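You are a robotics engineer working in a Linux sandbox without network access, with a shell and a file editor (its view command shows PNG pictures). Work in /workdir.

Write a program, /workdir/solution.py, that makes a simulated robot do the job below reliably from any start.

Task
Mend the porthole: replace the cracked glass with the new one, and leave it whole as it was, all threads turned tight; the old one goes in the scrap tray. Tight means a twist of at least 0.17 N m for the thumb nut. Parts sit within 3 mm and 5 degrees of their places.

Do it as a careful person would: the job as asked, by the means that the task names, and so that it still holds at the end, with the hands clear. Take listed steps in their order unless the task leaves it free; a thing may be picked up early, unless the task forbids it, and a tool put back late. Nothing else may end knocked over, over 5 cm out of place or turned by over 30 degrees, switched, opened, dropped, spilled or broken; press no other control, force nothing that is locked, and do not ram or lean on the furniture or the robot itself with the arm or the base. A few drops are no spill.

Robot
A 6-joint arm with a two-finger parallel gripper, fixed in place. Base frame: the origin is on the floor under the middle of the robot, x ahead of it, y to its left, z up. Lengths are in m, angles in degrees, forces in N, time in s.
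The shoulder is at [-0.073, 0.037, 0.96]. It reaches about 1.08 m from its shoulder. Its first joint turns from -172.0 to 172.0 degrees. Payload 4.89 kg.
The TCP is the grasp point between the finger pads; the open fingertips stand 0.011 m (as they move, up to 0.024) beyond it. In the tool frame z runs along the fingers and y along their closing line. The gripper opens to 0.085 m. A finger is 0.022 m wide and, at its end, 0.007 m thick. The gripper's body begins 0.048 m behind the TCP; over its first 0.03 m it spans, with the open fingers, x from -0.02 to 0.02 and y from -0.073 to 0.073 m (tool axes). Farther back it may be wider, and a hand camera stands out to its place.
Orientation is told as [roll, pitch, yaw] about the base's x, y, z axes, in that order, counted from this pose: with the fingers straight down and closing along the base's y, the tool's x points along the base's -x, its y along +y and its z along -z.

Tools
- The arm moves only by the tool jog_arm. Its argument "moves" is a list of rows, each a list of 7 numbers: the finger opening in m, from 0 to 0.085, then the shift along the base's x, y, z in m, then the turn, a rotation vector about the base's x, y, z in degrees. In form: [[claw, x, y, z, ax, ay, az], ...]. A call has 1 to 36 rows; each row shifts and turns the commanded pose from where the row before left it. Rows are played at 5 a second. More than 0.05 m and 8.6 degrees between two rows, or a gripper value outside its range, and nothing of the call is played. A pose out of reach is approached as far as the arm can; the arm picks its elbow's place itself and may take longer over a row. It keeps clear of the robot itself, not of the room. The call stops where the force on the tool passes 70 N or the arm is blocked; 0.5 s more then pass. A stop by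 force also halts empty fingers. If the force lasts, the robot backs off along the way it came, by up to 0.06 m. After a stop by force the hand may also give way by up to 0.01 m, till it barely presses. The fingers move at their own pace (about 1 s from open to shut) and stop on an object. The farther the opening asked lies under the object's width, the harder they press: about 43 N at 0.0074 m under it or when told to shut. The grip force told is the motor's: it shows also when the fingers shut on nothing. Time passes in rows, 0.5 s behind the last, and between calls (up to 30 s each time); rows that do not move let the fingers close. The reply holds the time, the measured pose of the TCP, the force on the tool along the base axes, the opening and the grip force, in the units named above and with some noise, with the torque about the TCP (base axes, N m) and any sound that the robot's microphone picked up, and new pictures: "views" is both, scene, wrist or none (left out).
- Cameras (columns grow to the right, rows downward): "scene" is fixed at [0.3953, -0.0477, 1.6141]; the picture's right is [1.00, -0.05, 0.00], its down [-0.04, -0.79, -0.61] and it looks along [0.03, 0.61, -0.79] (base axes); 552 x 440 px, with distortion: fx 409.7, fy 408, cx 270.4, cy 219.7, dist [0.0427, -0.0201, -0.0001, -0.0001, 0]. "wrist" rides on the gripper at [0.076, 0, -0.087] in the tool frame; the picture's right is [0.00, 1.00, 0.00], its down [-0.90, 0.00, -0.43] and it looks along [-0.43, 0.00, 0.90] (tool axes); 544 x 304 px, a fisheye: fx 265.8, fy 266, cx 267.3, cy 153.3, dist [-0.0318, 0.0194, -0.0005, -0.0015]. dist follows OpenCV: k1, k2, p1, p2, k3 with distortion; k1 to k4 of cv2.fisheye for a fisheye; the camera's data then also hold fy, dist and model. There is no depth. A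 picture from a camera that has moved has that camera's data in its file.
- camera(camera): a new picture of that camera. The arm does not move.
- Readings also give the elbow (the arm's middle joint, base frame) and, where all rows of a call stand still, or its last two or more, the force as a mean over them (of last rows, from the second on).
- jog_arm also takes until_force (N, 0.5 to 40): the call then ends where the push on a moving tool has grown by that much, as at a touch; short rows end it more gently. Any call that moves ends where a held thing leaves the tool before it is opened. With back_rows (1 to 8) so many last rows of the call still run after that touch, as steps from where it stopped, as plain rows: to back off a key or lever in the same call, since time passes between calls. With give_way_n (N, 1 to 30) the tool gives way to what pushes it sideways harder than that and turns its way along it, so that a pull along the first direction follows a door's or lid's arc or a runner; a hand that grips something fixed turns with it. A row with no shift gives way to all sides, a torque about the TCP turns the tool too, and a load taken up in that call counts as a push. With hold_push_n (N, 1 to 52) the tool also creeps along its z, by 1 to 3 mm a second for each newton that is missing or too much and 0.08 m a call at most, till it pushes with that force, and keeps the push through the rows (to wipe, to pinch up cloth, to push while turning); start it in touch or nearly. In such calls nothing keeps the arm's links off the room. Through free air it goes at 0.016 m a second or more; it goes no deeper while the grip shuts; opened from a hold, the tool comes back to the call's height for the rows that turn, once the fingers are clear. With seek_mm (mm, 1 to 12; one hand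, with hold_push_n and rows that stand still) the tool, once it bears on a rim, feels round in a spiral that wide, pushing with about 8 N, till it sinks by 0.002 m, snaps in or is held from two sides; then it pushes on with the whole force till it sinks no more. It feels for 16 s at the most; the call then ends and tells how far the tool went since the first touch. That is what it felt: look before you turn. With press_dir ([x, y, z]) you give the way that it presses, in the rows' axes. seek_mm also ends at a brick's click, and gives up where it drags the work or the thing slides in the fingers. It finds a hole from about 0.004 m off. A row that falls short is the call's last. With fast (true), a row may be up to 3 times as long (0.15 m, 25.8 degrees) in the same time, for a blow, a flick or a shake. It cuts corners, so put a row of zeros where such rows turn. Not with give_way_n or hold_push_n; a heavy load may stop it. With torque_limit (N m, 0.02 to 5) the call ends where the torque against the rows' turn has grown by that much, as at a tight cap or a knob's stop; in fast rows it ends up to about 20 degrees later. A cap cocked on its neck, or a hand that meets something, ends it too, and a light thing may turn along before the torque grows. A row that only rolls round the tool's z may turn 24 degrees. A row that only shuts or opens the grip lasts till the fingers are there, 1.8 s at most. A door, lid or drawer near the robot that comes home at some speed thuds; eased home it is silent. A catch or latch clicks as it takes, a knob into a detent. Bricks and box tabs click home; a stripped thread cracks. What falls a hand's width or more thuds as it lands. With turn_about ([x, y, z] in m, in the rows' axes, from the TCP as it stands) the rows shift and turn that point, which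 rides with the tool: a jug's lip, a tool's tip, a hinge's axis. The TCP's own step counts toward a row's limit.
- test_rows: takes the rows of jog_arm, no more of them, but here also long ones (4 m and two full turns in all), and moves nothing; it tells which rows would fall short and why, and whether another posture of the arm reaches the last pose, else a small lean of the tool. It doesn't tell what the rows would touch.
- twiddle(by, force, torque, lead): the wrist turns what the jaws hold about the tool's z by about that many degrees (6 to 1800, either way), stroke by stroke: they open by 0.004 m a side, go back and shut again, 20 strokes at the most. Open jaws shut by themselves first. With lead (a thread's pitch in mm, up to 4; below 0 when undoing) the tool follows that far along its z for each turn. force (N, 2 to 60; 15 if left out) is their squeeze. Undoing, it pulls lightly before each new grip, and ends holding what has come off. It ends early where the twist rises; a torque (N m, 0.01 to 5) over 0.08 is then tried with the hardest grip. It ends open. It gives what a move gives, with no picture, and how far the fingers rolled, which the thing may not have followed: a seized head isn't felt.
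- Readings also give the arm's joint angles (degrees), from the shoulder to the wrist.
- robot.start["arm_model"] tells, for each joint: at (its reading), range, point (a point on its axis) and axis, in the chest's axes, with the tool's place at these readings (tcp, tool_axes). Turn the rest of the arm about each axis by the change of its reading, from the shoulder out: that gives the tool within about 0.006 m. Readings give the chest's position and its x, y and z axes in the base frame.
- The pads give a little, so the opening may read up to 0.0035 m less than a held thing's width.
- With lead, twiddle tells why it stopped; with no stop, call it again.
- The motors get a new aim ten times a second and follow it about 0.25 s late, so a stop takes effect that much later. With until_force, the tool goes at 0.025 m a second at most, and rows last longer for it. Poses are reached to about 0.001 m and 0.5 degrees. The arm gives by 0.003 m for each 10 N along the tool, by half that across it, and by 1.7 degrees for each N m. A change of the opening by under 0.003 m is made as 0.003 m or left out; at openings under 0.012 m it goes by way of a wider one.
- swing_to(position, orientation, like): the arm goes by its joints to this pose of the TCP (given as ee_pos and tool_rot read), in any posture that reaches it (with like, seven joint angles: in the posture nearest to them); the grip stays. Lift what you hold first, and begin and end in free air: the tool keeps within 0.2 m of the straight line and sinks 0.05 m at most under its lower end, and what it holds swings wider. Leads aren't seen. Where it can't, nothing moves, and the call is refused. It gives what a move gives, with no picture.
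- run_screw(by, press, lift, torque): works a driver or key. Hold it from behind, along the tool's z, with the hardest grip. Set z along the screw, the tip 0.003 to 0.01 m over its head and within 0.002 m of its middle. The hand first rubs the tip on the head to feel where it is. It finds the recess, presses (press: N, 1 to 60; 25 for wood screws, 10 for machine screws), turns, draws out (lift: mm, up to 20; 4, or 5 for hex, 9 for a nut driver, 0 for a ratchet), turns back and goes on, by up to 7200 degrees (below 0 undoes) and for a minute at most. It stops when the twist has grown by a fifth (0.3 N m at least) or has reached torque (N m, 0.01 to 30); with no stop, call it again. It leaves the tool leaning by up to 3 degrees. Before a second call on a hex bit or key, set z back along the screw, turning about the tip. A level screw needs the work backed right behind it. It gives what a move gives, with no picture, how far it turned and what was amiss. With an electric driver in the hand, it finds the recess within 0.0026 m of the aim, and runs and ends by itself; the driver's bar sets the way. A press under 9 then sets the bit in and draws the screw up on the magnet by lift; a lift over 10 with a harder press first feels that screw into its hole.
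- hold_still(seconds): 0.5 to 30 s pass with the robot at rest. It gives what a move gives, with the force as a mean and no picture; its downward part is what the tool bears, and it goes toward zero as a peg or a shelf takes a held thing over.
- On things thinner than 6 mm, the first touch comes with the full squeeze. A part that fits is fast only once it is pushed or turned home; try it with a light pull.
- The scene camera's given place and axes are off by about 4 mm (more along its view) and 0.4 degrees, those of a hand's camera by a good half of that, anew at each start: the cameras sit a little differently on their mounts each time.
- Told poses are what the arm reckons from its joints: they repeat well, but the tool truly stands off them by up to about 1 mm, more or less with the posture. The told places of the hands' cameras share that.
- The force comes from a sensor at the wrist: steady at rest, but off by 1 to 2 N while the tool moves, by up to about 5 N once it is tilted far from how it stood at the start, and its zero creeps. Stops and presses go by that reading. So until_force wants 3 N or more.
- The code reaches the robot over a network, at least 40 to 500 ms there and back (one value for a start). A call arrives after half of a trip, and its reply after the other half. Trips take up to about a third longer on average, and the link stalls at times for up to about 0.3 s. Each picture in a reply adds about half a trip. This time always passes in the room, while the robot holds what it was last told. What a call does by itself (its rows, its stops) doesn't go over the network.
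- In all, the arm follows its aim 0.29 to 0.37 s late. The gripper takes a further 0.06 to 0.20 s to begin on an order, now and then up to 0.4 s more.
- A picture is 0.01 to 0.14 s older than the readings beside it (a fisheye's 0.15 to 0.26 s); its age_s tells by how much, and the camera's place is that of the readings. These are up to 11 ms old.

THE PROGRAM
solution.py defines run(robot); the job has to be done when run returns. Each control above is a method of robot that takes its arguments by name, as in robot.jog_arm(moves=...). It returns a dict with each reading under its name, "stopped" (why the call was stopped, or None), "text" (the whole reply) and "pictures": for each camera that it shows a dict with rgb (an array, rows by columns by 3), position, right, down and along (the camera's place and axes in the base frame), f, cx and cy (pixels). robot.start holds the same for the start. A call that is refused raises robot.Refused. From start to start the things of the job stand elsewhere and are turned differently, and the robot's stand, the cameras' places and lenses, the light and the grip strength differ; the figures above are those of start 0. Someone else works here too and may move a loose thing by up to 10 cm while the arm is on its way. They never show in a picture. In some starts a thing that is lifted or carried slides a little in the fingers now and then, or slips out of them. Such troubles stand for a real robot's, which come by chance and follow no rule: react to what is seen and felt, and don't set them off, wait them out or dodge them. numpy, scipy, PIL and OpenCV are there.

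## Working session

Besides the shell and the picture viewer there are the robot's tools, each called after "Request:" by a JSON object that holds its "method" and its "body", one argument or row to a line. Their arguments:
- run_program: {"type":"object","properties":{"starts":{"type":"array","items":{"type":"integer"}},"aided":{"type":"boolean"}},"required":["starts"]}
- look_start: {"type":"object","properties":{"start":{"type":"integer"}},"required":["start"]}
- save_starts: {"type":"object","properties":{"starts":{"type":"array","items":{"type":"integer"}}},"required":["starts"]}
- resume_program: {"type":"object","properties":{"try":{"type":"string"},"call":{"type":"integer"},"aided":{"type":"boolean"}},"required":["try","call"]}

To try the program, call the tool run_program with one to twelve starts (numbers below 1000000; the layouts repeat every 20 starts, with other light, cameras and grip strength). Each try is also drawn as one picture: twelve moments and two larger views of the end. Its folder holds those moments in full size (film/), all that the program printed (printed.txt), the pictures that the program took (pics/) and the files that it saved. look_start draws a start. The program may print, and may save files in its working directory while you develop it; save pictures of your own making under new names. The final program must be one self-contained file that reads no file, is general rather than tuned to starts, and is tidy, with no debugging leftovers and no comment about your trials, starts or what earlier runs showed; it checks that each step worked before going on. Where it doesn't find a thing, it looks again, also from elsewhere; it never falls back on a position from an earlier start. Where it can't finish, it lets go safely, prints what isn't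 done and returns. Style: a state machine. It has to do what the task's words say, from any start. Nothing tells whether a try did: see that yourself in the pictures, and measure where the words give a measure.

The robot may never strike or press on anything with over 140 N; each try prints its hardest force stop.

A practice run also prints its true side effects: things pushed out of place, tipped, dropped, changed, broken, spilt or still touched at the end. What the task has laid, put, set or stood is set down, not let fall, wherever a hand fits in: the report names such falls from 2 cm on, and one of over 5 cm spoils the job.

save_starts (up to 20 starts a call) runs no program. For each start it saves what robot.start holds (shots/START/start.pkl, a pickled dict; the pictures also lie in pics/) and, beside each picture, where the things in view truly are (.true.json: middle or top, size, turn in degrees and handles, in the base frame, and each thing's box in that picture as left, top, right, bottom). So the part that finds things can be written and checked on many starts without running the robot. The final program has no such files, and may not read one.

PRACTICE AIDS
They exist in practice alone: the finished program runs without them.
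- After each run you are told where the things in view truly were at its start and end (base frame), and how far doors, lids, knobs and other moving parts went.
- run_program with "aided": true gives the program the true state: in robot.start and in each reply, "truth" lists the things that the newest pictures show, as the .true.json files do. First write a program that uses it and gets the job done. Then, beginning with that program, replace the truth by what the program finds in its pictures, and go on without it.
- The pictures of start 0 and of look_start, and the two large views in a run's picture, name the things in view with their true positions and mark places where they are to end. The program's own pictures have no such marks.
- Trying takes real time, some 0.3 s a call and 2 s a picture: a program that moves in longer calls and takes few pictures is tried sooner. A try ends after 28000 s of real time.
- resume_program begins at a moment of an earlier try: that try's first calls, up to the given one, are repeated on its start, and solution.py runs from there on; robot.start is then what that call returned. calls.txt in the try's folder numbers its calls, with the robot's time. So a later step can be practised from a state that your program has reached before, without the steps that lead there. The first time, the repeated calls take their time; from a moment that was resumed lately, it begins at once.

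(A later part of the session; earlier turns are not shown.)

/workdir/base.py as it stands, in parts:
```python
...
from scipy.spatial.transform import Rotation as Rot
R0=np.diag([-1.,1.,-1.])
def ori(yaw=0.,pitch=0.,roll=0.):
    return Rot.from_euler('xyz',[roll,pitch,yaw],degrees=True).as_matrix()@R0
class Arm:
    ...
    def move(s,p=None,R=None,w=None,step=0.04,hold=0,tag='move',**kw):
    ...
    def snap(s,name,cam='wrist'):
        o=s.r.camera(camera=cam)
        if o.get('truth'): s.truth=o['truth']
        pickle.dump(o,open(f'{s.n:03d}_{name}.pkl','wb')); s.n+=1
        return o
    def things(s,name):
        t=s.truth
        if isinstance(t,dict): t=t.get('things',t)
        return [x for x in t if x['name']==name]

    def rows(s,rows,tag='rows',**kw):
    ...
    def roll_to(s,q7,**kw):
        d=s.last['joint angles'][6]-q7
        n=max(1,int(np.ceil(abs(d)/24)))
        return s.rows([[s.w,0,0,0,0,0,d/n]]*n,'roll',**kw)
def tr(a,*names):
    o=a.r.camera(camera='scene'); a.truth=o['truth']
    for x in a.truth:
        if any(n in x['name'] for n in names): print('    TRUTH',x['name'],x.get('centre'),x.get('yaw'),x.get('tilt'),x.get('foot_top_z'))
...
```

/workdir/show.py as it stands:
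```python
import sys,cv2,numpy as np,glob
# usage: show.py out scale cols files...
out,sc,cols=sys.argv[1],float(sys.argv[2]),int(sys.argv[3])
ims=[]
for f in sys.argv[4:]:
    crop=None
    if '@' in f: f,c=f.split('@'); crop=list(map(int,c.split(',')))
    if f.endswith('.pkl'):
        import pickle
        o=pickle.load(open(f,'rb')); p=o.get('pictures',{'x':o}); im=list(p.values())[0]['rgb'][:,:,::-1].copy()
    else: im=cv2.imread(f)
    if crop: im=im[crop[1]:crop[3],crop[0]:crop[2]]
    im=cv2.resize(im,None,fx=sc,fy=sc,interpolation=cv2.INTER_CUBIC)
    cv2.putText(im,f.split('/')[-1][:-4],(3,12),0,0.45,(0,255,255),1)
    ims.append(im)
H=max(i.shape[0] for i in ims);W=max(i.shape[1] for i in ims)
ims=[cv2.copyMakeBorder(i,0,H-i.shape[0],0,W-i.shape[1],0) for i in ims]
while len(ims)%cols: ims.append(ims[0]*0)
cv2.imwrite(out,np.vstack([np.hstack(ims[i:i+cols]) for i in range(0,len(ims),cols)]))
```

Request:
{"method": "run_program", "body": {
  "starts": [0,1],
  "aided": true
}}

```text
start 0: the program ran to its end; ended at 72 s after 25 calls; force stops 0; side effects: ph nut1 is still touched; picture: runs/004_start0/film.png
truly, at the start (base frame, m): porthole frame middle [0.502, 0.466, 0.774], turned -97.0 degrees; glass middle [0.572, 0.324, 0.758], turned -171.0 degrees; porthole gasket middle [0.502, 0.466, 0.783], turned -97.0 degrees; porthole bezel middle [0.514, 0.464, 0.792], turned -97.0 degrees; porthole guard middle [0.514, 0.464, 0.806], turned -97.0 degrees; thumb nut middle [0.549, 0.46, 0.807], turned -97.0 degrees; thumb nut middle [0.484, 0.509, 0.807], turned -97.0 degrees; thumb nut middle [0.474, 0.428, 0.807], turned -97.0 degrees; cracked glass middle [0.502, 0.466, 0.776], turned -97.0 degrees; scrap top [0.535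, 0.66, 0.744], turned -78.0 degrees
truly, at the end (base frame, m): porthole frame middle [0.502, 0.466, 0.774], turned -97.0 degrees; glass middle [0.572, 0.324, 0.758], turned -171.0 degrees; porthole gasket middle [0.502, 0.466, 0.783], turned -97.0 degrees; porthole bezel middle [0.514, 0.464, 0.792], turned -97.0 degrees; porthole guard middle [0.514, 0.464, 0.806], turned -97.0 degrees; thumb nut middle [0.549, 0.46, 0.847], turned 50.0 degrees; thumb nut middle [0.484, 0.509, 0.807], turned -97.0 degrees; thumb nut middle [0.474, 0.428, 0.807], turned -97.0 degrees; cracked glass middle [0.502, 0.466, 0.776], turned -97.0 degrees; scrap top [0.535, 0.66, 0.744], turned -78.0 degrees; scrap tray middle [0.535, 0.66, 0.756], turned -78.0 degrees; porthole parts board middle [0.618, 0.229, 0.745], turned -93.0 degrees; leaflet middle [0.91, 0.479, 0.873], turned -89.0 degrees; duster middle [0.648, 0.819, 0.76], its own corners [[0.53, 0.824, 0.741], [0.651, 0.878, 0.741], [0.76, 0.739, 0.765], [0.728, 0.833, 0.758]], 21% lying open; white plug middle [0.546, 0.085, 0.746], turned -90.0 degrees; white lead middle [0.648, 0.07, 0.743]
3 [0.5481, 0.4599, 0.8314] [0.0, -0.1, -161.0] F [0.2, -0.1, 2.7] T [0.04, 0.02, -0.02] w 0.0243 23.5 q 31.7 -167.3 
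back t=19.5 [0.5482, 0.4597, 0.8312] [-0.2, -0.3, -134.3] F [0.1, -0.1, 0.1] T [0.02, 0.01, 0.0] w 0.0346 0.0 q 31.7 166.0 
real 26.39642333984375
stroke1 t=23.8 [0.5483, 0.4597, 0.8322] [-0.2, -0.2, -161.1] F [0.4, -0.7, 2.7] T [0.04, 0.06, -0.04] w 0.0243 24.4 q 31.7 -167.2 
back t=28.0 [0.5483, 0.4596, 0.832] [-0.3, -0.1, -134.3] F [0.0, -0.1, -0.1] T [0.02, 0.0, 0.01] w 0.0346 0.0 q 31.7 165.9 
real 27.387502431869507
stroke2 t=32.2 [0.5484, 0.4599, 0.8331] [-0.1, -0.2, -160.9] F [1.0, -0.1, 3.1] T [0.04, 0.03, -0.01] w 0.0243 23.6 q 31.7 -167.4 
back t=36.5 [0.5483, 0.4597, 0.8329] [-0.2, -0.1, -134.2] F [0.5, -0.1, 0.0] T [0.02, 0.07, 0.01] w 0.0346 0.1 q 31.7 165.9 
real 26.1730797290802
stroke3 t=40.7 [0.5481, 0.4599, 0.8339] [-0.2, -0.1, -161.2] F [0.6, 0.0, 2.5] T [0.01, 0.0, -0.02] w 0.025 25.0 q 31.7 -167.2 
back t=45.1 [0.5482, 0.4598, 0.8338] [0.0, -0.1, -134.4] F [0.3, 0.0, -0.5] T [-0.01, 0.04, 0.0] w 0.0336 0.1 q 31.7 166.1 
real 25.82093381881714
stroke4 t=49.3 [0.5485, 0.4598, 0.8348] [0.0, -0.2, -161.1] F [1.0, 0.0, 2.9] T [0.03, 0.01, -0.02] w 0.025 25.3 q 31.7 -167.2 
back t=53.9 [0.5485, 0.4596, 0.8347] [-0.3, 0.0, -134.4] F [0.3, -0.3, -0.4] T [0.05, 0.05, 0.01] w 0.0339 0.0 q 31.6 166.1 
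real 32.11782145500183
stroke5 t=58.1 [0.5483, 0.4599, 0.8358] [-0.1, -0.1, -161.1] F [0.9, 0.1, 2.2] T [-0.02, 0.06, -0.03] w 0.025 25.4 q 31.7 -167.2 
pull t=59.7 [0.5483, 0.4599, 0.8358] [-0.1, -0.1, -161.1] F [0.0, 0.2, -1.1] T [-0.06, 0.04, 0.02] w 0.025 25.2 q 31.7 -167.2 stopped in row 3: the force on the tool changed by as much as was asked; the commanded pos
back t=64.1 [0.5484, 0.4598, 0.8365] [-0.2, 0.0, -134.2] F [0.0, 0.2, 0.0] T [-0.02, 0.0, 0.01] w 0.0339 0.1 q 31.7 165.9 
real 45.88564372062683
stroke6 t=68.5 [0.5482, 0.4598, 0.8372] [-0.1, 0.0, -161.0] F [-0.1, -0.2, 0.3] T [0.06, -0.03, 0.01] w 0.025 25.3 q 31.7 -167.3 
pull t=69.9 [0.548, 0.4596, 0.8404] [-0.1, 0.0, -161.0] F [0.3, -0.4, -0.8] T [0.06, 0.04, 0.0] w 0.025 24.6 q 31.7 -167.3 
    TRUTH porthole frame [0.502, 0.466, 0.774] -97.0 0 [0.74, 0.809]
    TRUTH thumb nut [0.549, 0.46, 0.817] 50.0 0 [0.81, 0.824]
    TRUTH thumb nut [0.484, 0.509, 0.807] -97.0 0 [0.8, 0.814]
    TRUTH thumb nut [0.474, 0.428, 0.807] -97.0 0 [0.8, 0.814]
move t=71.3 [0.5482, 0.4597, 0.8701] [-0.1, 0.0, -161.0] F [0.3, 0.0, -0.9] T [0.01, 0.03, 0.0] w 0.025 25.8 q 31.7 -167.3

start 1: the program ran to its end; ended at 78 s after 25 calls; force stops 0; side effects: ph nut1 is still touched; picture: runs/004_start1/film.png
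truly, at the start (base frame, m): porthole frame middle [0.531, 0.366, 0.774], turned -84.0 degrees; glass middle [0.69, 0.198, 0.758], turned -148.0 degrees; porthole gasket middle [0.531, 0.366, 0.783], turned -84.0 degrees; porthole bezel middle [0.543, 0.367, 0.792], turned -84.0 degrees; porthole guard middle [0.543, 0.367, 0.806], turned -84.0 degrees; thumb nut middle [0.578, 0.371, 0.807], turned -84.0 degrees; thumb nut middle [0.504, 0.405, 0.807], turned -84.0 degrees; thumb nut middle [0.512, 0.324, 0.807], turned -84.0 degrees; cracked glass middle [0.531, 0.366, 0.776], turned -84.0 degrees; scrap top [0.621, 0.577, 0.744], turned -106.0 degrees; porthole parts board middle [0.691, 0.132, 0.745], turned -92.0 degrees; scrap tray middle [0.621, 0.577, 0.756], turned -106.0 degrees
truly, at the end (base frame, m): porthole frame middle [0.531, 0.366, 0.774], turned -84.0 degrees; glass middle [0.69, 0.198, 0.758], turned -148.0 degrees; porthole gasket middle [0.531, 0.366, 0.783], turned -84.0 degrees; porthole bezel middle [0.543, 0.367, 0.792], turned -84.0 degrees; porthole guard middle [0.543, 0.367, 0.806], turned -84.0 degrees; thumb nut middle [0.578, 0.371, 0.846], turned 75.0 degrees; thumb nut middle [0.504, 0.405, 0.807], turned -84.0 degrees; thumb nut middle [0.512, 0.324, 0.807], turned -84.0 degrees; cracked glass middle [0.531, 0.366, 0.776], turned -84.0 degrees; scrap top [0.621, 0.577, 0.744], turned -106.0 degrees; scrap tray middle [0.621, 0.577, 0.756], turned -106.0 degrees; porthole parts board middle [0.691, 0.132, 0.745], turned -92.0 degrees; leaflet middle [0.948, 0.351, 0.873], turned -89.0 degrees; duster middle [0.698, 0.719, 0.76], its own corners [[0.58, 0.724, 0.741], [0.701, 0.778, 0.741], [0.81, 0.639, 0.765], [0.778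, 0.733, 0.758]], 21% lying open; white plug middle [0.596, -0.015, 0.746], turned -90.0 degrees; white plug middle [0.596, -0.045, 0.746], turned -90.0 degrees
, 0.8308] [0.0, -0.1, -169.2] F [-0.3, -0.2, 2.5] T [0.05, 0.04, -0.02] w 0.0239 34.9 q 23.5 -167.3 
back t=20.4 [0.5781, 0.3713, 0.8309] [-0.2, -0.2, -142.5] F [0.3, 0.3, -0.7] T [-0.05, 0.04, 0.01] w 0.0344 0.0 q 23.4 166.0 
real 29.94272232055664
stroke1 t=25.2 [0.5779, 0.3713, 0.8321] [0.0, 0.1, -169.1] F [-0.1, -0.1, 2.6] T [0.04, 0.01, -0.03] w 0.0245 29.8 q 23.5 -167.3 
back t=29.6 [0.5783, 0.3715, 0.8317] [-0.2, -0.1, -142.6] F [0.3, 0.3, -0.1] T [-0.06, 0.04, 0.01] w 0.0344 0.1 q 23.4 166.1 
real 29.184234619140625
stroke2 t=34.4 [0.5783, 0.3713, 0.8326] [0.1, 0.0, -169.0] F [-0.6, 0.0, 2.7] T [0.1, -0.02, -0.03] w 0.0248 29.2 q 23.5 -167.4 
back t=39.1 [0.5783, 0.3713, 0.8327] [-0.1, -0.1, -142.8] F [0.0, 0.3, -0.3] T [-0.04, 0.0, -0.01] w 0.0344 0.0 q 23.5 166.3 
real 28.46534562110901
stroke3 t=43.9 [0.5783, 0.3713, 0.8337] [-0.1, 0.1, -169.2] F [-0.3, 0.8, 2.5] T [-0.04, 0.07, -0.02] w 0.0248 30.0 q 23.5 -167.4 
back t=48.5 [0.5783, 0.3713, 0.8336] [0.0, -0.1, -142.8] F [-0.4, 0.0, -0.8] T [0.0, -0.04, 0.01] w 0.034 0.1 q 23.5 166.2 
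real 33.75563144683838
stroke4 t=53.0 [0.5778, 0.3712, 0.8344] [-0.1, -0.1, -169.2] F [0.2, -0.7, 2.2] T [0.03, 0.15, -0.03] w 0.0248 30.6 q 23.5 -167.4 
back t=57.7 [0.5778, 0.3709, 0.8343] [0.0, -0.1, -142.7] F [0.0, 0.5, -0.1] T [-0.08, 0.0, 0.0] w 0.034 0.1 q 23.5 166.2 
real 37.51983880996704
stroke5 t=62.1 [0.5778, 0.3712, 0.8353] [-0.1, 0.0, -169.1] F [-0.4, -0.1, 1.7] T [-0.05, 0.03, -0.03] w 0.0248 37.5 q 23.5 -167.5 
pull t=64.0 [0.5778, 0.3712, 0.8353] [-0.1, 0.0, -169.3] F [0.0, -0.2, -1.5] T [-0.02, 0.09, 0.02] w 0.0248 37.2 q 23.5 -167.2 stopped in row 3: the force on the tool changed by as much as was asked; the commanded pos
back t=68.7 [0.5779, 0.3713, 0.8364] [0.1, -0.2, -142.9] F [0.6, 0.0, -0.1] T [0.0, 0.09, 0.01] w 0.034 0.0 q 23.5 166.4 
real 49.04441857337952
stroke6 t=73.3 [0.5783, 0.3714, 0.8369] [0.1, -0.2, -169.1] F [-0.2, 0.2, 2.2] T [-0.01, -0.02, -0.01] w 0.0248 30.4 q 23.5 -167.4 
pull t=75.0 [0.578, 0.3713, 0.8401] [0.1, -0.2, -169.4] F [-0.3, -0.4, -1.1] T [0.05, -0.03, -0.01] w 0.0248 30.1 q 23.5 -167.1 
    TRUTH porthole frame [0.531, 0.366, 0.774] -84.0 0 [0.74, 0.809]
    TRUTH thumb nut [0.578, 0.371, 0.817] 75.0 0 [0.81, 0.824]
    TRUTH thumb nut [0.504, 0.405, 0.807] -84.0 0 [0.8, 0.814]
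    TRUTH thumb nut [0.512, 0.324, 0.807] -84.0 0 [0.8, 0.814]
move t=77.0 [0.5779, 0.3711, 0.87] [0.1, -0.2, -169.4] F [0.0, -0.2, -0.8] T [0.02, 0.01, 0.0] w 0.0248 30.5 q 23.5 -167.1
```

```bash
cd /workdir; for d in $(ls -d runs/* | tail -2); do cat $d/printed.txt;  ls -la --time-style=full-iso $d | awk '{print $7,$9}'; done
```

```text
move t=3.6 [0.5485, 0.4593, 0.8704] [0.0, 0.1, 0.1] F [-0.3, -0.2, 0.1] T [0.01, -0.05, 0.0] w 0.0339 0.0 q 31.7 31.6 
refused row 1 steps farther than a row can; nothing moved
refused row 1 steps farther than a row can; nothing moved
fast25 t=5.6 [0.5482, 0.4594, 0.8706] [0.1, -0.1, 0.0] F [0.0, -0.1, 0.3] T [0.01, 0.0, 0.01] w 0.0339 0.0 q 31.7 31.7 
lead t=7.1 [0.5483, 0.4594, 0.8706] [0.1, -0.1, 47.8] F [-0.1, -0.4, -0.2] T [0.06, -0.01, 0.01] w 0.0339 0.1 q 31.7 -16.1 
roll t=9.5 [0.5484, 0.4594, 0.8706] [0.0, -0.1, -134.2] F [0.0, -0.2, 0.3] T [0.03, 0.0, 0.01] w 0.0339 0.0 q 31.7 165.9 
move t=10.9 [0.5482, 0.4593, 0.8307] [0.0, 0.0, -134.1] F [-0.2, -0.2, 0.2] T [0.03, -0.02, 0.02] w 0.0339 0.0 q 31.7 165.8 
stroke0 t=15.3 [0.5481, 0.4599, 0.8314] [0.0, -0.1, -161.0] F [0.2, -0.1, 2.7] T [0.04, 0.02, -0.02] w 0.0243 23.5 q 31.7 -167.3 
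back t=19.5 [0.5482, 0.4597, 0.8312] [-0.2, -0.3, -134.3] F [0.1, -0.1, 0.1] T [0.02, 0.01, 0.0] w 0.0346 0.0 q 31.7 166.0 
real 26.39642333984375
stroke1 t=23.8 [0.5483, 0.4597, 0.8322] [-0.2, -0.2, -161.1] F [0.4, -0.7, 2.7] T [0.04, 0.06, -0.04] w 0.0243 24.4 q 31.7 -167.2 
back t=28.0 [0.5483, 0.4596, 0.832] [-0.3, -0.1, -134.3] F [0.0, -0.1, -0.1] T [0.02, 0.0, 0.01] w 0.0346 0.0 q 31.7 165.9 
real 27.387502431869507
stroke2 t=32.2 [0.5484, 0.4599, 0.8331] [-0.1, -0.2, -160.9] F [1.0, -0.1, 3.1] T [0.04, 0.03, -0.01] w 0.0243 23.6 q 31.7 -167.4 
back t=36.5 [0.5483, 0.4597, 0.8329] [-0.2, -0.1, -134.2] F [0.5, -0.1, 0.0] T [0.02, 0.07, 0.01] w 0.0346 0.1 q 31.7 165.9 
real 26.1730797290802
stroke3 t=40.7 [0.5481, 0.4599, 0.8339] [-0.2, -0.1, -161.2] F [0.6, 0.0, 2.5] T [0.01, 0.0, -0.02] w 0.025 25.0 q 31.7 -167.2 
back t=45.1 [0.5482, 0.4598, 0.8338] [0.0, -0.1, -134.4] F [0.3, 0.0, -0.5] T [-0.01, 0.04, 0.0] w 0.0336 0.1 q 31.7 166.1 
real 25.82093381881714
stroke4 t=49.3 [0.5485, 0.4598, 0.8348] [0.0, -0.2, -161.1] F [1.0, 0.0, 2.9] T [0.03, 0.01, -0.02] w 0.025 25.3 q 31.7 -167.2 
back t=53.9 [0.5485, 0.4596, 0.8347] [-0.3, 0.0, -134.4] F [0.3, -0.3, -0.4] T [0.05, 0.05, 0.01] w 0.0339 0.0 q 31.6 166.1 
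real 32.11782145500183
stroke5 t=58.1 [0.5483, 0.4599, 0.8358] [-0.1, -0.1, -161.1] F [0.9, 0.1, 2.2] T [-0.02, 0.06, -0.03] w 0.025 25.4 q 31.7 -167.2 
pull t=59.7 [0.5483, 0.4599, 0.8358] [-0.1, -0.1, -161.1] F [0.0, 0.2, -1.1] T [-0.06, 0.04, 0.02] w 0.025 25.2 q 31.7 -167.2 stopped in row 3: the force on the tool changed by as much as was asked; the commanded pos
back t=64.1 [0.5484, 0.4598, 0.8365] [-0.2, 0.0, -134.2] F [0.0, 0.2, 0.0] T [-0.02, 0.0, 0.01] w 0.0339 0.1 q 31.7 165.9 
real 45.88564372062683
stroke6 t=68.5 [0.5482, 0.4598, 0.8372] [-0.1, 0.0, -161.0] F [-0.1, -0.2, 0.3] T [0.06, -0.03, 0.01] w 0.025 25.3 q 31.7 -167.3 
pull t=69.9 [0.548, 0.4596, 0.8404] [-0.1, 0.0, -161.0] F [0.3, -0.4, -0.8] T [0.06, 0.04, 0.0] w 0.025 24.6 q 31.7 -167.3 
    TRUTH porthole frame [0.502, 0.466, 0.774] -97.0 0 [0.74, 0.809]
    TRUTH thumb nut [0.549, 0.46, 0.817] 50.0 0 [0.81, 0.824]
    TRUTH thumb nut [0.484, 0.509, 0.807] -97.0 0 [0.8, 0.814]
    TRUTH thumb nut [0.474, 0.428, 0.807] -97.0 0 [0.8, 0.814]
move t=71.3 [0.5482, 0.4597, 0.8701] [-0.1, 0.0, -161.0] F [0.3, 0.0, -0.9] T [0.01, 0.03, 0.0] w 0.025 25.8 q 31.7 -167.3 
 
03:20:06.807570386 .
03:15:45.879559381 ..
03:19:45.748888684 000_held.pkl
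00:00:00.000000000 calls.txt
03:20:06.795570386 film
00:00:00.000000000 film.png
03:19:45.738848576 pics
03:19:44.712746252 printed.txt
03:15:45.885315010 solution.py
move t=2.3 [0.5778, 0.3711, 0.8695] [0.0, 0.1, 0.0] F [-0.4, -0.4, -0.4] T [0.06, -0.05, 0.01] w 0.0344 0.0 q 23.5 23.4 
refused row 1 steps farther than a row can; nothing moved
refused row 1 steps farther than a row can; nothing moved
fast25 t=5.0 [0.578, 0.3712, 0.8697] [0.1, 0.0, 0.1] F [0.1, 0.2, -0.3] T [-0.03, 0.02, 0.01] w 0.0344 0.0 q 23.5 23.4 
lead t=6.4 [0.5781, 0.3704, 0.8695] [0.2, 0.0, 47.8] F [0.7, -0.4, 0.0] T [0.04, 0.11, 0.0] w 0.0344 0.0 q 23.4 -24.4 
roll t=9.1 [0.5779, 0.3712, 0.8697] [0.0, -0.1, -142.7] F [0.4, -0.1, -0.5] T [0.01, 0.06, 0.0] w 0.0344 0.0 q 23.5 166.2 
move t=10.7 [0.5782, 0.3712, 0.8299] [0.0, -0.2, -142.5] F [0.2, -0.4, -0.5] T [0.04, 0.05, 0.01] w 0.0344 0.1 q 23.5 166.0 
stroke0 t=15.8 [0.5781, 0.3712, 0.8308] [0.0, -0.1, -169.2] F [-0.3, -0.2, 2.5] T [0.05, 0.04, -0.02] w 0.0239 34.9 q 23.5 -167.3 
back t=20.4 [0.5781, 0.3713, 0.8309] [-0.2, -0.2, -142.5] F [0.3, 0.3, -0.7] T [-0.05, 0.04, 0.01] w 0.0344 0.0 q 23.4 166.0 
real 29.94272232055664
stroke1 t=25.2 [0.5779, 0.3713, 0.8321] [0.0, 0.1, -169.1] F [-0.1, -0.1, 2.6] T [0.04, 0.01, -0.03] w 0.0245 29.8 q 23.5 -167.3 
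back t=29.6 [0.5783, 0.3715, 0.8317] [-0.2, -0.1, -142.6] F [0.3, 0.3, -0.1] T [-0.06, 0.04, 0.01] w 0.0344 0.1 q 23.4 166.1 
real 29.184234619140625
stroke2 t=34.4 [0.5783, 0.3713, 0.8326] [0.1, 0.0, -169.0] F [-0.6, 0.0, 2.7] T [0.1, -0.02, -0.03] w 0.0248 29.2 q 23.5 -167.4 
back t=39.1 [0.5783, 0.3713, 0.8327] [-0.1, -0.1, -142.8] F [0.0, 0.3, -0.3] T [-0.04, 0.0, -0.01] w 0.0344 0.0 q 23.5 166.3 
real 28.46534562110901
stroke3 t=43.9 [0.5783, 0.3713, 0.8337] [-0.1, 0.1, -169.2] F [-0.3, 0.8, 2.5] T [-0.04, 0.07, -0.02] w 0.0248 30.0 q 23.5 -167.4 
back t=48.5 [0.5783, 0.3713, 0.8336] [0.0, -0.1, -142.8] F [-0.4, 0.0, -0.8] T [0.0, -0.04, 0.01] w 0.034 0.1 q 23.5 166.2 
real 33.75563144683838
stroke4 t=53.0 [0.5778, 0.3712, 0.8344] [-0.1, -0.1, -169.2] F [0.2, -0.7, 2.2] T [0.03, 0.15, -0.03] w 0.0248 30.6 q 23.5 -167.4 
back t=57.7 [0.5778, 0.3709, 0.8343] [0.0, -0.1, -142.7] F [0.0, 0.5, -0.1] T [-0.08, 0.0, 0.0] w 0.034 0.1 q 23.5 166.2 
real 37.51983880996704
stroke5 t=62.1 [0.5778, 0.3712, 0.8353] [-0.1, 0.0, -169.1] F [-0.4, -0.1, 1.7] T [-0.05, 0.03, -0.03] w 0.0248 37.5 q 23.5 -167.5 
pull t=64.0 [0.5778, 0.3712, 0.8353] [-0.1, 0.0, -169.3] F [0.0, -0.2, -1.5] T [-0.02, 0.09, 0.02] w 0.0248 37.2 q 23.5 -167.2 stopped in row 3: the force on the tool changed by as much as was asked; the commanded pos
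back t=68.7 [0.5779, 0.3713, 0.8364] [0.1, -0.2, -142.9] F [0.6, 0.0, -0.1] T [0.0, 0.09, 0.01] w 0.034 0.0 q 23.5 166.4 
real 49.04441857337952
stroke6 t=73.3 [0.5783, 0.3714, 0.8369] [0.1, -0.2, -169.1] F [-0.2, 0.2, 2.2] T [-0.01, -0.02, -0.01] w 0.0248 30.4 q 23.5 -167.4 
pull t=75.0 [0.578, 0.3713, 0.8401] [0.1, -0.2, -169.4] F [-0.3, -0.4, -1.1] T [0.05, -0.03, -0.01] w 0.0248 30.1 q 23.5 -167.1 
    TRUTH porthole frame [0.531, 0.366, 0.774] -84.0 0 [0.74, 0.809]
    TRUTH thumb nut [0.578, 0.371, 0.817] 75.0 0 [0.81, 0.824]
    TRUTH thumb nut [0.504, 0.405, 0.807] -84.0 0 [0.8, 0.814]
    TRUTH thumb nut [0.512, 0.324, 0.807] -84.0 0 [0.8, 0.814]
move t=77.0 [0.5779, 0.3711, 0.87] [0.1, -0.2, -169.4] F [0.0, -0.2, -0.8] T [0.02, 0.01, 0.0] w 0.0248 30.5 q 23.5 -167.1 
 
03:20:39.163571751 .
03:15:45.879559381 ..
03:20:16.300522116 000_held.pkl
00:00:00.000000000 calls.txt
03:20:39.155571751 film
00:00:00.000000000 film.png
03:20:16.292240890 pics
03:20:14.968574033 printed.txt
03:15:44.907702051 solution.py
```

```bash
cd /workdir; python3 - <<'E'
s=open('base.py').read()
s=s.replace("R0=np.diag","LOG=open('log.txt','w',buffering=1)\n_print=print\ndef print(*a): _print(*a,file=LOG)\nR0=np.diag",1)
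open('base.py','w').write(s)
E
cat > e4.py <<'E'
import time
def setdown(a,xy,ztcp,wopen,R=None):
    a.move([xy[0],xy[1],0.87],R=R)
    a.move([xy[0],xy[1],ztcp+0.005],step=0.03)
    a.move([xy[0],xy[1],ztcp-0.005],step=0.002,until_force=3,tag='down')
    a.rows([[wopen,0,0,0,0,0,0]],'open')
    a.move(a.p+[0,0,0.04],hold=1); a.snap('laid')
    a.move([a.p[0],a.p[1],0.87])
def views(a,c,name,yaw):
    a.move([c[0],c[1],0.87],R=ori(yaw),w=0.085)
    a.move([c[0],c[1],0.84],hold=1); a.snap(name)
    a.move([c[0]-0.07,c[1],0.87],R=ori(0,-25))
    a.move([c[0]-0.09,c[1],0.80],R=ori(0,-30),hold=1); a.snap(name+'_side')
    a.move([c[0]-0.07,c[1],0.87],R=ori(0,-25))
    a.move([c[0],c[1],0.87],R=ori(yaw))
def run(robot):
    a=Arm(robot)
    f=a.things('porthole frame')[0]; c=np.array(f['centre']); yaw=f['yaw']+90
    nuts=[np.array(x['centre']) for x in a.things('thumb nut')]
    g=np.array(a.things('glass')[0]['centre']); tray=a.things('scrap')[0]['top']
    px=c[0]+0.16 if c[0]<0.6 else c[0]-0.16
    a.move([c[0],c[1],0.88]); 
    for y in (-120,-60,0,60,120,179):
        a.move([c[0],c[1],0.86],R=ori(y),hold=1); a.snap('cal')
    a.roll_to(30)
    for i,n in enumerate(nuts):
        a.move([n[0],n[1],0.87],w=0.034)
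        a.roll_to(166)
        a.move([n[0],n[1],0.83],step=0.02)
        for k in range(9):
            a.rows([[0.018,0,0,0,0,0,0]]+[[0.018,0,0,0.00006,0,0,23.8]]*14,'stroke%d'%k)
            if k>=6:
                o=a.move(a.p+[0,0,0.004],step=0.002,until_force=5,tag='pull')
                if not o['stopped']: break
            a.rows([[0.032,0,0,0,0,0,0]]+[[0.032,0,0,0,0,0,-23.8]]*14,'back')
        a.move(a.p+[0,0,0.03],step=0.02); a.roll_to(30); a.snap('held')
        setdown(a,[px,c[1]-0.06+0.06*i],0.74+0.03,0.04)
    views(a,c,'guard',yaw)
    a.move([c[0],c[1],0.86],w=0.03)
    a.move([c[0],c[1],0.809+0.024],step=0.003,until_force=4)
    a.rows([[0.0,0,0,0,0,0,0]],'grip'); a.snap('guard_grip')
    a.move(a.p+[0,0,0.02],step=0.003,until_force=20,hold=2); a.snap('guard_up')
    a.move(a.p+[0,0,0.02]); tr(a,'porthole','glass')
    setdown(a,[c[0]+0.15,c[1]-0.28],0.75+0.037,0.035)
    views(a,c,'bezel',yaw)
    u=np.array([np.cos(np.radians(yaw)),np.sin(np.radians(yaw)),0])
    a.move([c[0],c[1],0.86]+0.002*u,w=0.072)
    a.move([c[0],c[1],0.788+0.019]+0.002*u,step=0.003,until_force=4)
    a.rows([[0.05,0,0,0,0,0,0]],'grip'); a.snap('bezel_grip')
    a.move(a.p+[0,0,0.03],step=0.003,until_force=20,hold=2); a.snap('bezel_up')
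    a.move(a.p+[0,0,0.02]); tr(a,'porthole','glass')
    setdown(a,[c[0]+0.04,c[1]-0.28],0.75+0.02,0.072)
    views(a,c,'gasket',yaw)
    a.move([c[0],c[1],0.86],w=0.07)
    a.move([c[0],c[1],0.780+0.0197],step=0.003,until_force=4)
    a.rows([[0.054,0,0,0,0,0,0]],'grip'); a.snap('gasket_grip')
    a.move(a.p+[0,0,0.03],step=0.003,until_force=30,hold=2); a.snap('gasket_up')
    tr(a,'porthole','glass')
E
cat base.py e4.py > solution.py
```

```text
(no output)
```

Request:
{"method": "run_program", "body": {
  "starts": [0,9,13,6],
  "aided": true
}}

```text
start 0: the program ran to its end; ended at 337 s after 156 calls; force stops 0; side effects: none; picture: runs/005_start0/film.png
truly, at the start (base frame, m): porthole frame middle [0.502, 0.466, 0.774], turned -97.0 degrees; glass middle [0.572, 0.324, 0.758], turned -171.0 degrees; porthole gasket middle [0.502, 0.466, 0.783], turned -97.0 degrees; porthole bezel middle [0.514, 0.464, 0.792], turned -97.0 degrees; porthole guard middle [0.514, 0.464, 0.806], turned -97.0 degrees; thumb nut middle [0.549, 0.46, 0.807], turned -97.0 degrees; thumb nut middle [0.484, 0.509, 0.807], turned -97.0 degrees; thumb nut middle [0.474, 0.428, 0.807], turned -97.0 degrees; cracked glass middle [0.502, 0.466, 0.776], turned -97.0 degrees; scrap top [0.535, 0.66, 0.744], turned -78.0 degrees
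truly, at the end (base frame, m): porthole frame middle [0.502, 0.466, 0.774], turned -97.0 degrees; glass middle [0.572, 0.324, 0.758], turned -171.0 degrees; porthole gasket middle [0.54, 0.186, 0.754], turned -98.0 degrees; porthole bezel middle [0.552, 0.184, 0.762], turned -98.0 degrees; porthole guard middle [0.665, 0.184, 0.76], turned -98.0 degrees; thumb nut middle [0.663, 0.406, 0.747], turned -121.0 degrees; thumb nut middle [0.663, 0.466, 0.747], turned -138.0 degrees; thumb nut middle [0.662, 0.525, 0.747], turned -122.0 degrees; cracked glass middle [0.502, 0.466, 0.776], turned -98.0 degrees; scrap top [0.535, 0.66, 0.744], turned -78.0 degrees; scrap tray middle [0.535, 0.66, 0.756], turned -78.0 degrees; porthole parts board middle [0.618, 0.229, 0.745], turned -93.0 degrees; duster middle [0.648, 0.819, 0.76], its own corners [[0.53, 0.824, 0.741], [0.651, 0.878, 0.741], [0.76, 0.739, 0.765], [0.728, 0.833, 0.758]], 21% lying open; white plug middle [0.546, 0.085, 0.746], turned -90.0 degrees; leaflet middle [0.91, 0.479, 0.873], turned -89.0 degrees; white plug middle [0.546, 0.055, 0.746], turned -90.0 degrees

start 9: the program ran to its end; ended at 366 s after 156 calls; force stops 0; side effects: none; picture: runs/005_start9/film.png
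truly, at the start (base frame, m): porthole frame middle [0.623, 0.471, 0.774], turned -100.0 degrees; glass middle [0.626, 0.318, 0.758], turned 102.0 degrees; porthole gasket middle [0.623, 0.471, 0.783], turned -100.0 degrees; porthole bezel middle [0.634, 0.468, 0.792], turned -100.0 degrees; porthole guard middle [0.634, 0.468, 0.806], turned -100.0 degrees; thumb nut middle [0.669, 0.462, 0.807], turned -100.0 degrees; thumb nut middle [0.607, 0.515, 0.807], turned -100.0 degrees; thumb nut middle [0.592, 0.435, 0.807], turned -100.0 degrees; cracked glass middle [0.623, 0.471, 0.776], turned -100.0 degrees; scrap top [0.591, 0.675, 0.744], turned -83.0 degrees
truly, at the end (base frame, m): porthole frame middle [0.622, 0.471, 0.774], turned -100.0 degrees; glass middle [0.626, 0.318, 0.758], turned 102.0 degrees; porthole gasket middle [0.661, 0.191, 0.754], turned -100.0 degrees; porthole bezel middle [0.673, 0.189, 0.762], turned -100.0 degrees; porthole guard middle [0.786, 0.188, 0.756], turned -101.0 degrees; thumb nut middle [0.464, 0.411, 0.747], turned -165.0 degrees; thumb nut middle [0.464, 0.471, 0.747], turned -160.0 degrees; thumb nut middle [0.463, 0.531, 0.747], turned -164.0 degrees; cracked glass middle [0.623, 0.471, 0.776], turned -100.0 degrees; scrap top [0.591, 0.675, 0.744], turned -83.0 degrees; scrap tray middle [0.591, 0.675, 0.756], turned -83.0 degrees; porthole parts board middle [0.665, 0.236, 0.745], turned -90.0 degrees; leaflet middle [0.918, 0.49, 0.873], turned -89.0 degrees; duster middle [0.698, 0.819, 0.76], its own corners [[0.58, 0.824, 0.741], [0.701, 0.878, 0.741], [0.81, 0.739, 0.765], [0.778, 0.833, 0.758]], 21% lying open; white plug middle [0.596, 0.085, 0.746], turned -90.0 degrees; white lead middle [0.698, 0.07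, 0.743]

start 13: the program ran to its end; ended at 330 s after 156 calls; force stops 0; side effects: none; picture: runs/005_start13/film.png
truly, at the start (base frame, m): porthole frame middle [0.465, 0.461, 0.774], turned -98.0 degrees; glass middle [0.578, 0.311, 0.758], turned 36.0 degrees; porthole gasket middle [0.465, 0.461, 0.783], turned -98.0 degrees; porthole bezel middle [0.477, 0.46, 0.792], turned -98.0 degrees; porthole guard middle [0.477, 0.46, 0.806], turned -98.0 degrees; thumb nut middle [0.511, 0.455, 0.807], turned -98.0 degrees; thumb nut middle [0.447, 0.505, 0.807], turned -98.0 degrees; thumb nut middle [0.436, 0.424, 0.807], turned -98.0 degrees; cracked glass middle [0.465, 0.461, 0.776], turned -98.0 degrees; scrap top [0.623, 0.669, 0.744], turned -108.0 degrees; porthole parts board middle [0.625, 0.23, 0.745], turned -90.0 degrees; white plug middle [0.546, 0.085, 0.746], turned -90.0 degrees; white plug middle [0.546, 0.055, 0.746], turned -90.0 degrees; white lead middle [0.648, 0.07, 0.743]; red plug middle [0.548, 0.025, 0.746], turned -90.0 degrees; red plug middle [0.548, -0.005, 0.746], turned -90.0 degrees
truly, at the end (base frame, m): porthole frame middle [0.465, 0.461, 0.774], turned -98.0 degrees; porthole gasket middle [0.504, 0.182, 0.751], turned -97.0 degrees; porthole bezel middle [0.514, 0.18, 0.762], turned -97.0 degrees; porthole guard middle [0.627, 0.179, 0.76], turned -98.0 degrees; thumb nut middle [0.625, 0.401, 0.747], turned -149.0 degrees; thumb nut middle [0.625, 0.462, 0.747], turned -152.0 degrees; thumb nut middle [0.625, 0.522, 0.747], turned -157.0 degrees; cracked glass middle [0.465, 0.462, 0.776], turned -98.0 degrees; scrap top [0.623, 0.669, 0.744], turned -108.0 degrees; scrap tray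 middle [0.623, 0.669, 0.756], turned -108.0 degrees; porthole parts board middle [0.625, 0.23, 0.745], turned -90.0 degrees; white plug middle [0.546, 0.085, 0.746], turned -90.0 degrees; duster middle [0.648, 0.819, 0.76], its own corners [[0.53, 0.824, 0.741], [0.651, 0.878, 0.741], [0.76, 0.739, 0.765], [0.728, 0.833, 0.758]], 21% lying open; leaflet middle [0.883, 0.489, 0.873], turned -82.0 degrees; white plug middle [0.546, 0.055, 0.746], turned -90.0 degrees; white lead middle [0.648, 0.07, 0.743]

start 6: the program ran to its end; ended at 335 s after 156 calls; force stops 0; side effects: none; picture: runs/005_start6/film.png
truly, at the start (base frame, m): porthole frame middle [0.567, 0.465, 0.774], turned -85.0 degrees; glass middle [0.671, 0.29, 0.758], turned 87.0 degrees; porthole gasket middle [0.567, 0.465, 0.783], turned -85.0 degrees; porthole bezel middle [0.579, 0.466, 0.792], turned -85.0 degrees; porthole guard middle [0.579, 0.466, 0.806], turned -85.0 degrees; thumb nut middle [0.614, 0.469, 0.807], turned -85.0 degrees; thumb nut middle [0.54, 0.503, 0.807], turned -85.0 degrees; thumb nut middle [0.547, 0.422, 0.807], turned -85.0 degrees; cracked glass middle [0.567, 0.465, 0.776], turned -85.0 degrees; scrap top [0.625, 0.659, 0.744], turned -93.0 degrees; porthole parts board middle [0.631, 0.224, 0.745], turned -90.0 degrees; white plug middle [0.546, 0.085, 0.746], turned -90.0 degrees; white lead middle [0.648, 0.07, 0.743]; white plug middle [0.546, 0.055, 0.746], turned -90.0 degrees; red plug middle [0.548, 0.025, 0.746], turned -90.0 degrees; red lead middle [0.648, 0.01, 0.743]
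truly, at the end (base frame, m): porthole frame middle [0.567, 0.465, 0.774], turned -85.0 degrees; glass middle [0.671, 0.29, 0.758], turned 87.0 degrees; porthole gasket middle [0.606, 0.185, 0.754], turned -85.0 degrees; porthole bezel middle [0.618, 0.186, 0.762], turned -85.0 degrees; porthole guard middle [0.73, 0.186, 0.758], turned -85.0 degrees; thumb nut middle [0.727, 0.405, 0.747], turned -121.0 degrees; thumb nut middle [0.729, 0.465, 0.747], turned -116.0 degrees; thumb nut middle [0.727, 0.526, 0.747], turned -116.0 degrees; cracked glass middle [0.567, 0.465, 0.776], turned -85.0 degrees; scrap top [0.625, 0.659, 0.744], turned -93.0 degrees; scrap tray middle [0.625, 0.659, 0.756], turned -93.0 degrees; porthole parts board middle [0.631, 0.224, 0.745], turned -90.0 degrees; leaflet middle [0.891, 0.399, 0.873], turned -91.0 degrees; duster middle [0.648, 0.819, 0.76], its own corners [[0.53, 0.824, 0.741], [0.651, 0.878, 0.741], [0.76, 0.739, 0.765], [0.728, 0.833, 0.758]], 21% lying open; white plug middle [0.546, 0.085, 0.746], turned -90.0 degrees; white lead middle [0.648, 0.07, 0.743]
```

```bash
cd /workdir; for d in $(ls -d runs/* | tail -4); do echo $d; ls -la --time-style=full-iso $d | awk '{print $7,$9}' | egrep '000_|log.txt'; done; egrep -v '^(stroke|back|roll|move)|mean force' runs/005_start0/log.txt | cut -c1-170
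```

```text
runs/005_start0
03:21:55.785616553 000_cal.pkl
03:35:18.295608831 log.txt
runs/005_start13
03:21:53.697725810 000_cal.pkl
03:35:26.067609159 log.txt
runs/005_start6
03:21:53.448480961 000_cal.pkl
03:34:50.879607675 log.txt
runs/005_start9
03:21:54.828987549 000_cal.pkl
03:34:47.819607546 log.txt
pull t=88.0 [0.5494, 0.4606, 0.8426] [0.0, 0.0, -161.1] F [0.0, 0.1, -0.8] T [-0.01, 0.0, -0.01] w 0.025 32.9 q 31.8 -167.1 
down t=97.4 [0.6617, 0.4067, 0.7716] [-0.2, -0.1, 2.0] F [0.5, -0.1, 0.3] T [0.02, 0.03, 0.01] w 0.025 32.9 q 23.5 21.5 stopped in row 6: the force on the tool changed by
open t=98.8 [0.6617, 0.4067, 0.7716] [-0.2, -0.1, 2.0] F [0.0, -0.5, 0.4] T [0.07, 0.0, 0.02] w 0.04 0.0 q 23.5 21.5 
pull t=163.3 [0.4842, 0.5093, 0.8434] [-0.1, 0.2, -154.4] F [0.2, 0.2, -0.9] T [-0.03, 0.03, -0.01] w 0.025 33.1 q 38.5 -167.0 
down t=172.8 [0.6627, 0.4664, 0.7727] [-0.3, 0.2, 8.9] F [0.5, 0.2, 0.5] T [-0.02, 0.04, 0.02] w 0.025 33.0 q 27.7 18.8 stopped in row 6: the force on the tool changed by
open t=174.2 [0.6627, 0.4664, 0.7727] [-0.3, 0.1, 8.9] F [0.5, -0.2, 0.3] T [0.03, 0.06, 0.03] w 0.0397 0.0 q 27.7 18.8 
pull t=238.8 [0.4735, 0.4284, 0.8432] [0.2, 0.1, -160.2] F [0.3, 0.3, -1.0] T [-0.04, 0.05, 0.0] w 0.025 33.0 q 33.1 -166.7 
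down t=248.6 [0.6619, 0.5256, 0.7727] [0.0, 0.0, 3.3] F [0.4, 0.1, 0.4] T [-0.03, 0.05, 0.01] w 0.025 33.2 q 31.5 28.1 stopped in row 6: the force on the tool changed by 
open t=250.0 [0.6619, 0.5255, 0.7727] [0.0, 0.0, 3.3] F [0.0, 0.4, 0.0] T [-0.07, 0.0, 0.01] w 0.0406 0.1 q 31.5 28.1 
grip t=268.3 [0.5015, 0.4664, 0.8332] [-0.2, 0.0, -6.8] F [0.4, 0.0, 0.5] T [-0.01, 0.05, 0.01] w 0.0157 43.1 q 34.6 41.3 
    TRUTH porthole frame [0.502, 0.466, 0.774] -97.0 0 [0.74, 0.809]
    TRUTH glass [0.572, 0.324, 0.758] -171.0 0 [0.75, 0.766]
    TRUTH porthole gasket [0.502, 0.466, 0.783] -98.0 0 [0.779, 0.787]
    TRUTH porthole bezel [0.514, 0.464, 0.792] -98.0 0 [0.787, 0.796]
    TRUTH porthole guard [0.514, 0.464, 0.847] -98.0 0 [0.837, 0.857]
    TRUTH cracked glass [0.502, 0.466, 0.776] -98.0 0 [0.768, 0.784]
    TRUTH porthole parts board [0.618, 0.229, 0.745] -93.0 0 [0.74, 0.75]
down t=278.2 [0.6519, 0.1858, 0.7864] [-0.2, 0.0, -6.8] F [0.5, 0.0, 0.4] T [-0.02, 0.04, 0.01] w 0.0157 43.3 q 5.0 11.8 stopped in row 6: the force on the tool changed b
open t=279.7 [0.6518, 0.1857, 0.7864] [-0.2, 0.0, -6.7] F [0.2, 0.2, 0.5] T [-0.03, 0.03, 0.02] w 0.0352 0.1 q 5.0 11.8 
grip t=300.4 [0.5043, 0.4655, 0.8082] [0.2, 0.3, -7.1] F [0.5, 0.1, 0.1] T [0.02, 0.05, 0.01] w 0.0602 40.2 q 34.2 41.3 
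    TRUTH porthole frame [0.502, 0.466, 0.774] -97.0 0 [0.74, 0.809]
    TRUTH glass [0.572, 0.324, 0.758] -171.0 0 [0.75, 0.766]
    TRUTH porthole gasket [0.502, 0.466, 0.833] -98.0 0 [0.829, 0.837]
    TRUTH porthole bezel [0.514, 0.465, 0.841] -98.0 0 [0.837, 0.846]
    TRUTH porthole guard [0.665, 0.184, 0.76] -98.0 0 [0.75, 0.77]
    TRUTH cracked glass [0.502, 0.466, 0.776] -98.0 0 [0.768, 0.784]
    TRUTH porthole parts board [0.618, 0.229, 0.745] -93.0 0 [0.74, 0.75]
down t=310.6 [0.5424, 0.186, 0.7784] [0.1, -0.1, -7.1] F [0.3, 0.3, 1.1] T [-0.04, 0.08, -0.03] w 0.0602 39.8 q 6.0 13.2 stopped in row 2: the force on the tool changed b
open t=312.0 [0.5424, 0.186, 0.7784] [0.1, -0.1, -7.1] F [0.6, -0.1, 0.3] T [0.02, 0.08, 0.02] w 0.0723 0.1 q 6.0 13.2 
grip t=333.1 [0.5021, 0.4662, 0.7991] [0.0, 0.0, -7.1] F [0.6, 0.8, 0.5] T [-0.12, 0.08, 0.02] w 0.0544 0.1 q 34.5 41.6 
    TRUTH porthole frame [0.502, 0.466, 0.774] -97.0 0 [0.74, 0.809]
    TRUTH glass [0.572, 0.324, 0.758] -171.0 0 [0.75, 0.766]
    TRUTH porthole gasket [0.54, 0.186, 0.754] -98.0 0 [0.75, 0.758]
    TRUTH porthole bezel [0.552, 0.184, 0.762] -98.0 0 [0.758, 0.767]
    TRUTH porthole guard [0.665, 0.184, 0.76] -98.0 0 [0.75, 0.77]
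    TRUTH cracked glass [0.502, 0.466, 0.776] -98.0 0 [0.768, 0.784]
    TRUTH porthole parts board [0.618, 0.229, 0.745] -93.0 0 [0.74, 0.75]
```

```bash
cd /workdir; R=runs/005_start0; ls $R | tr '\n' ' '; python3 show.py v/a.png 1 3 $R/0{06,07,12,13,14,15,16,17,18,19,20,21,22,23,24}_*.pkl; grep -A3 -n 'grip t=300' $R/log.txt; grep -n -i 'sound\|click\|thud' runs/005*/log.txt
```

```text
000_cal.pkl 001_cal.pkl 002_cal.pkl 003_cal.pkl 004_cal.pkl 005_cal.pkl 006_held.pkl 007_laid.pkl 008_held.pkl 009_laid.pkl 010_held.pkl 011_laid.pkl 012_guard.pkl 013_guard_side.pkl 014_guard_grip.pkl 015_guard_up.pkl 016_laid.pkl 017_bezel.pkl 018_bezel_side.pkl 019_bezel_grip.pkl 020_bezel_up.pkl 021_laid.pkl 022_gasket.pkl 023_gasket_side.pkl 024_gasket_grip.pkl 025_gasket_up.pkl calls.txt film film.png log.txt pics printed.txt solution.py 122:grip t=300.4 [0.5043, 0.4655, 0.8082] [0.2, 0.3, -7.1] F [0.5, 0.1, 0.1] T [0.02, 0.05, 0.01] w 0.0602 40.2 q 34.2 41.3 
123-     >> mean force: [0.45, 0.09, 0.38]
124-move t=304.0 [0.5039, 0.4658, 0.8374] [0.1, 0.3, -7.1] F [0.5, 0.1, -2.3] T [-0.03, 0.07, 0.0] w 0.0602 39.9 q 34.2 41.4 
125-     >> mean force: [0.55, 0.11, -2.33]
```

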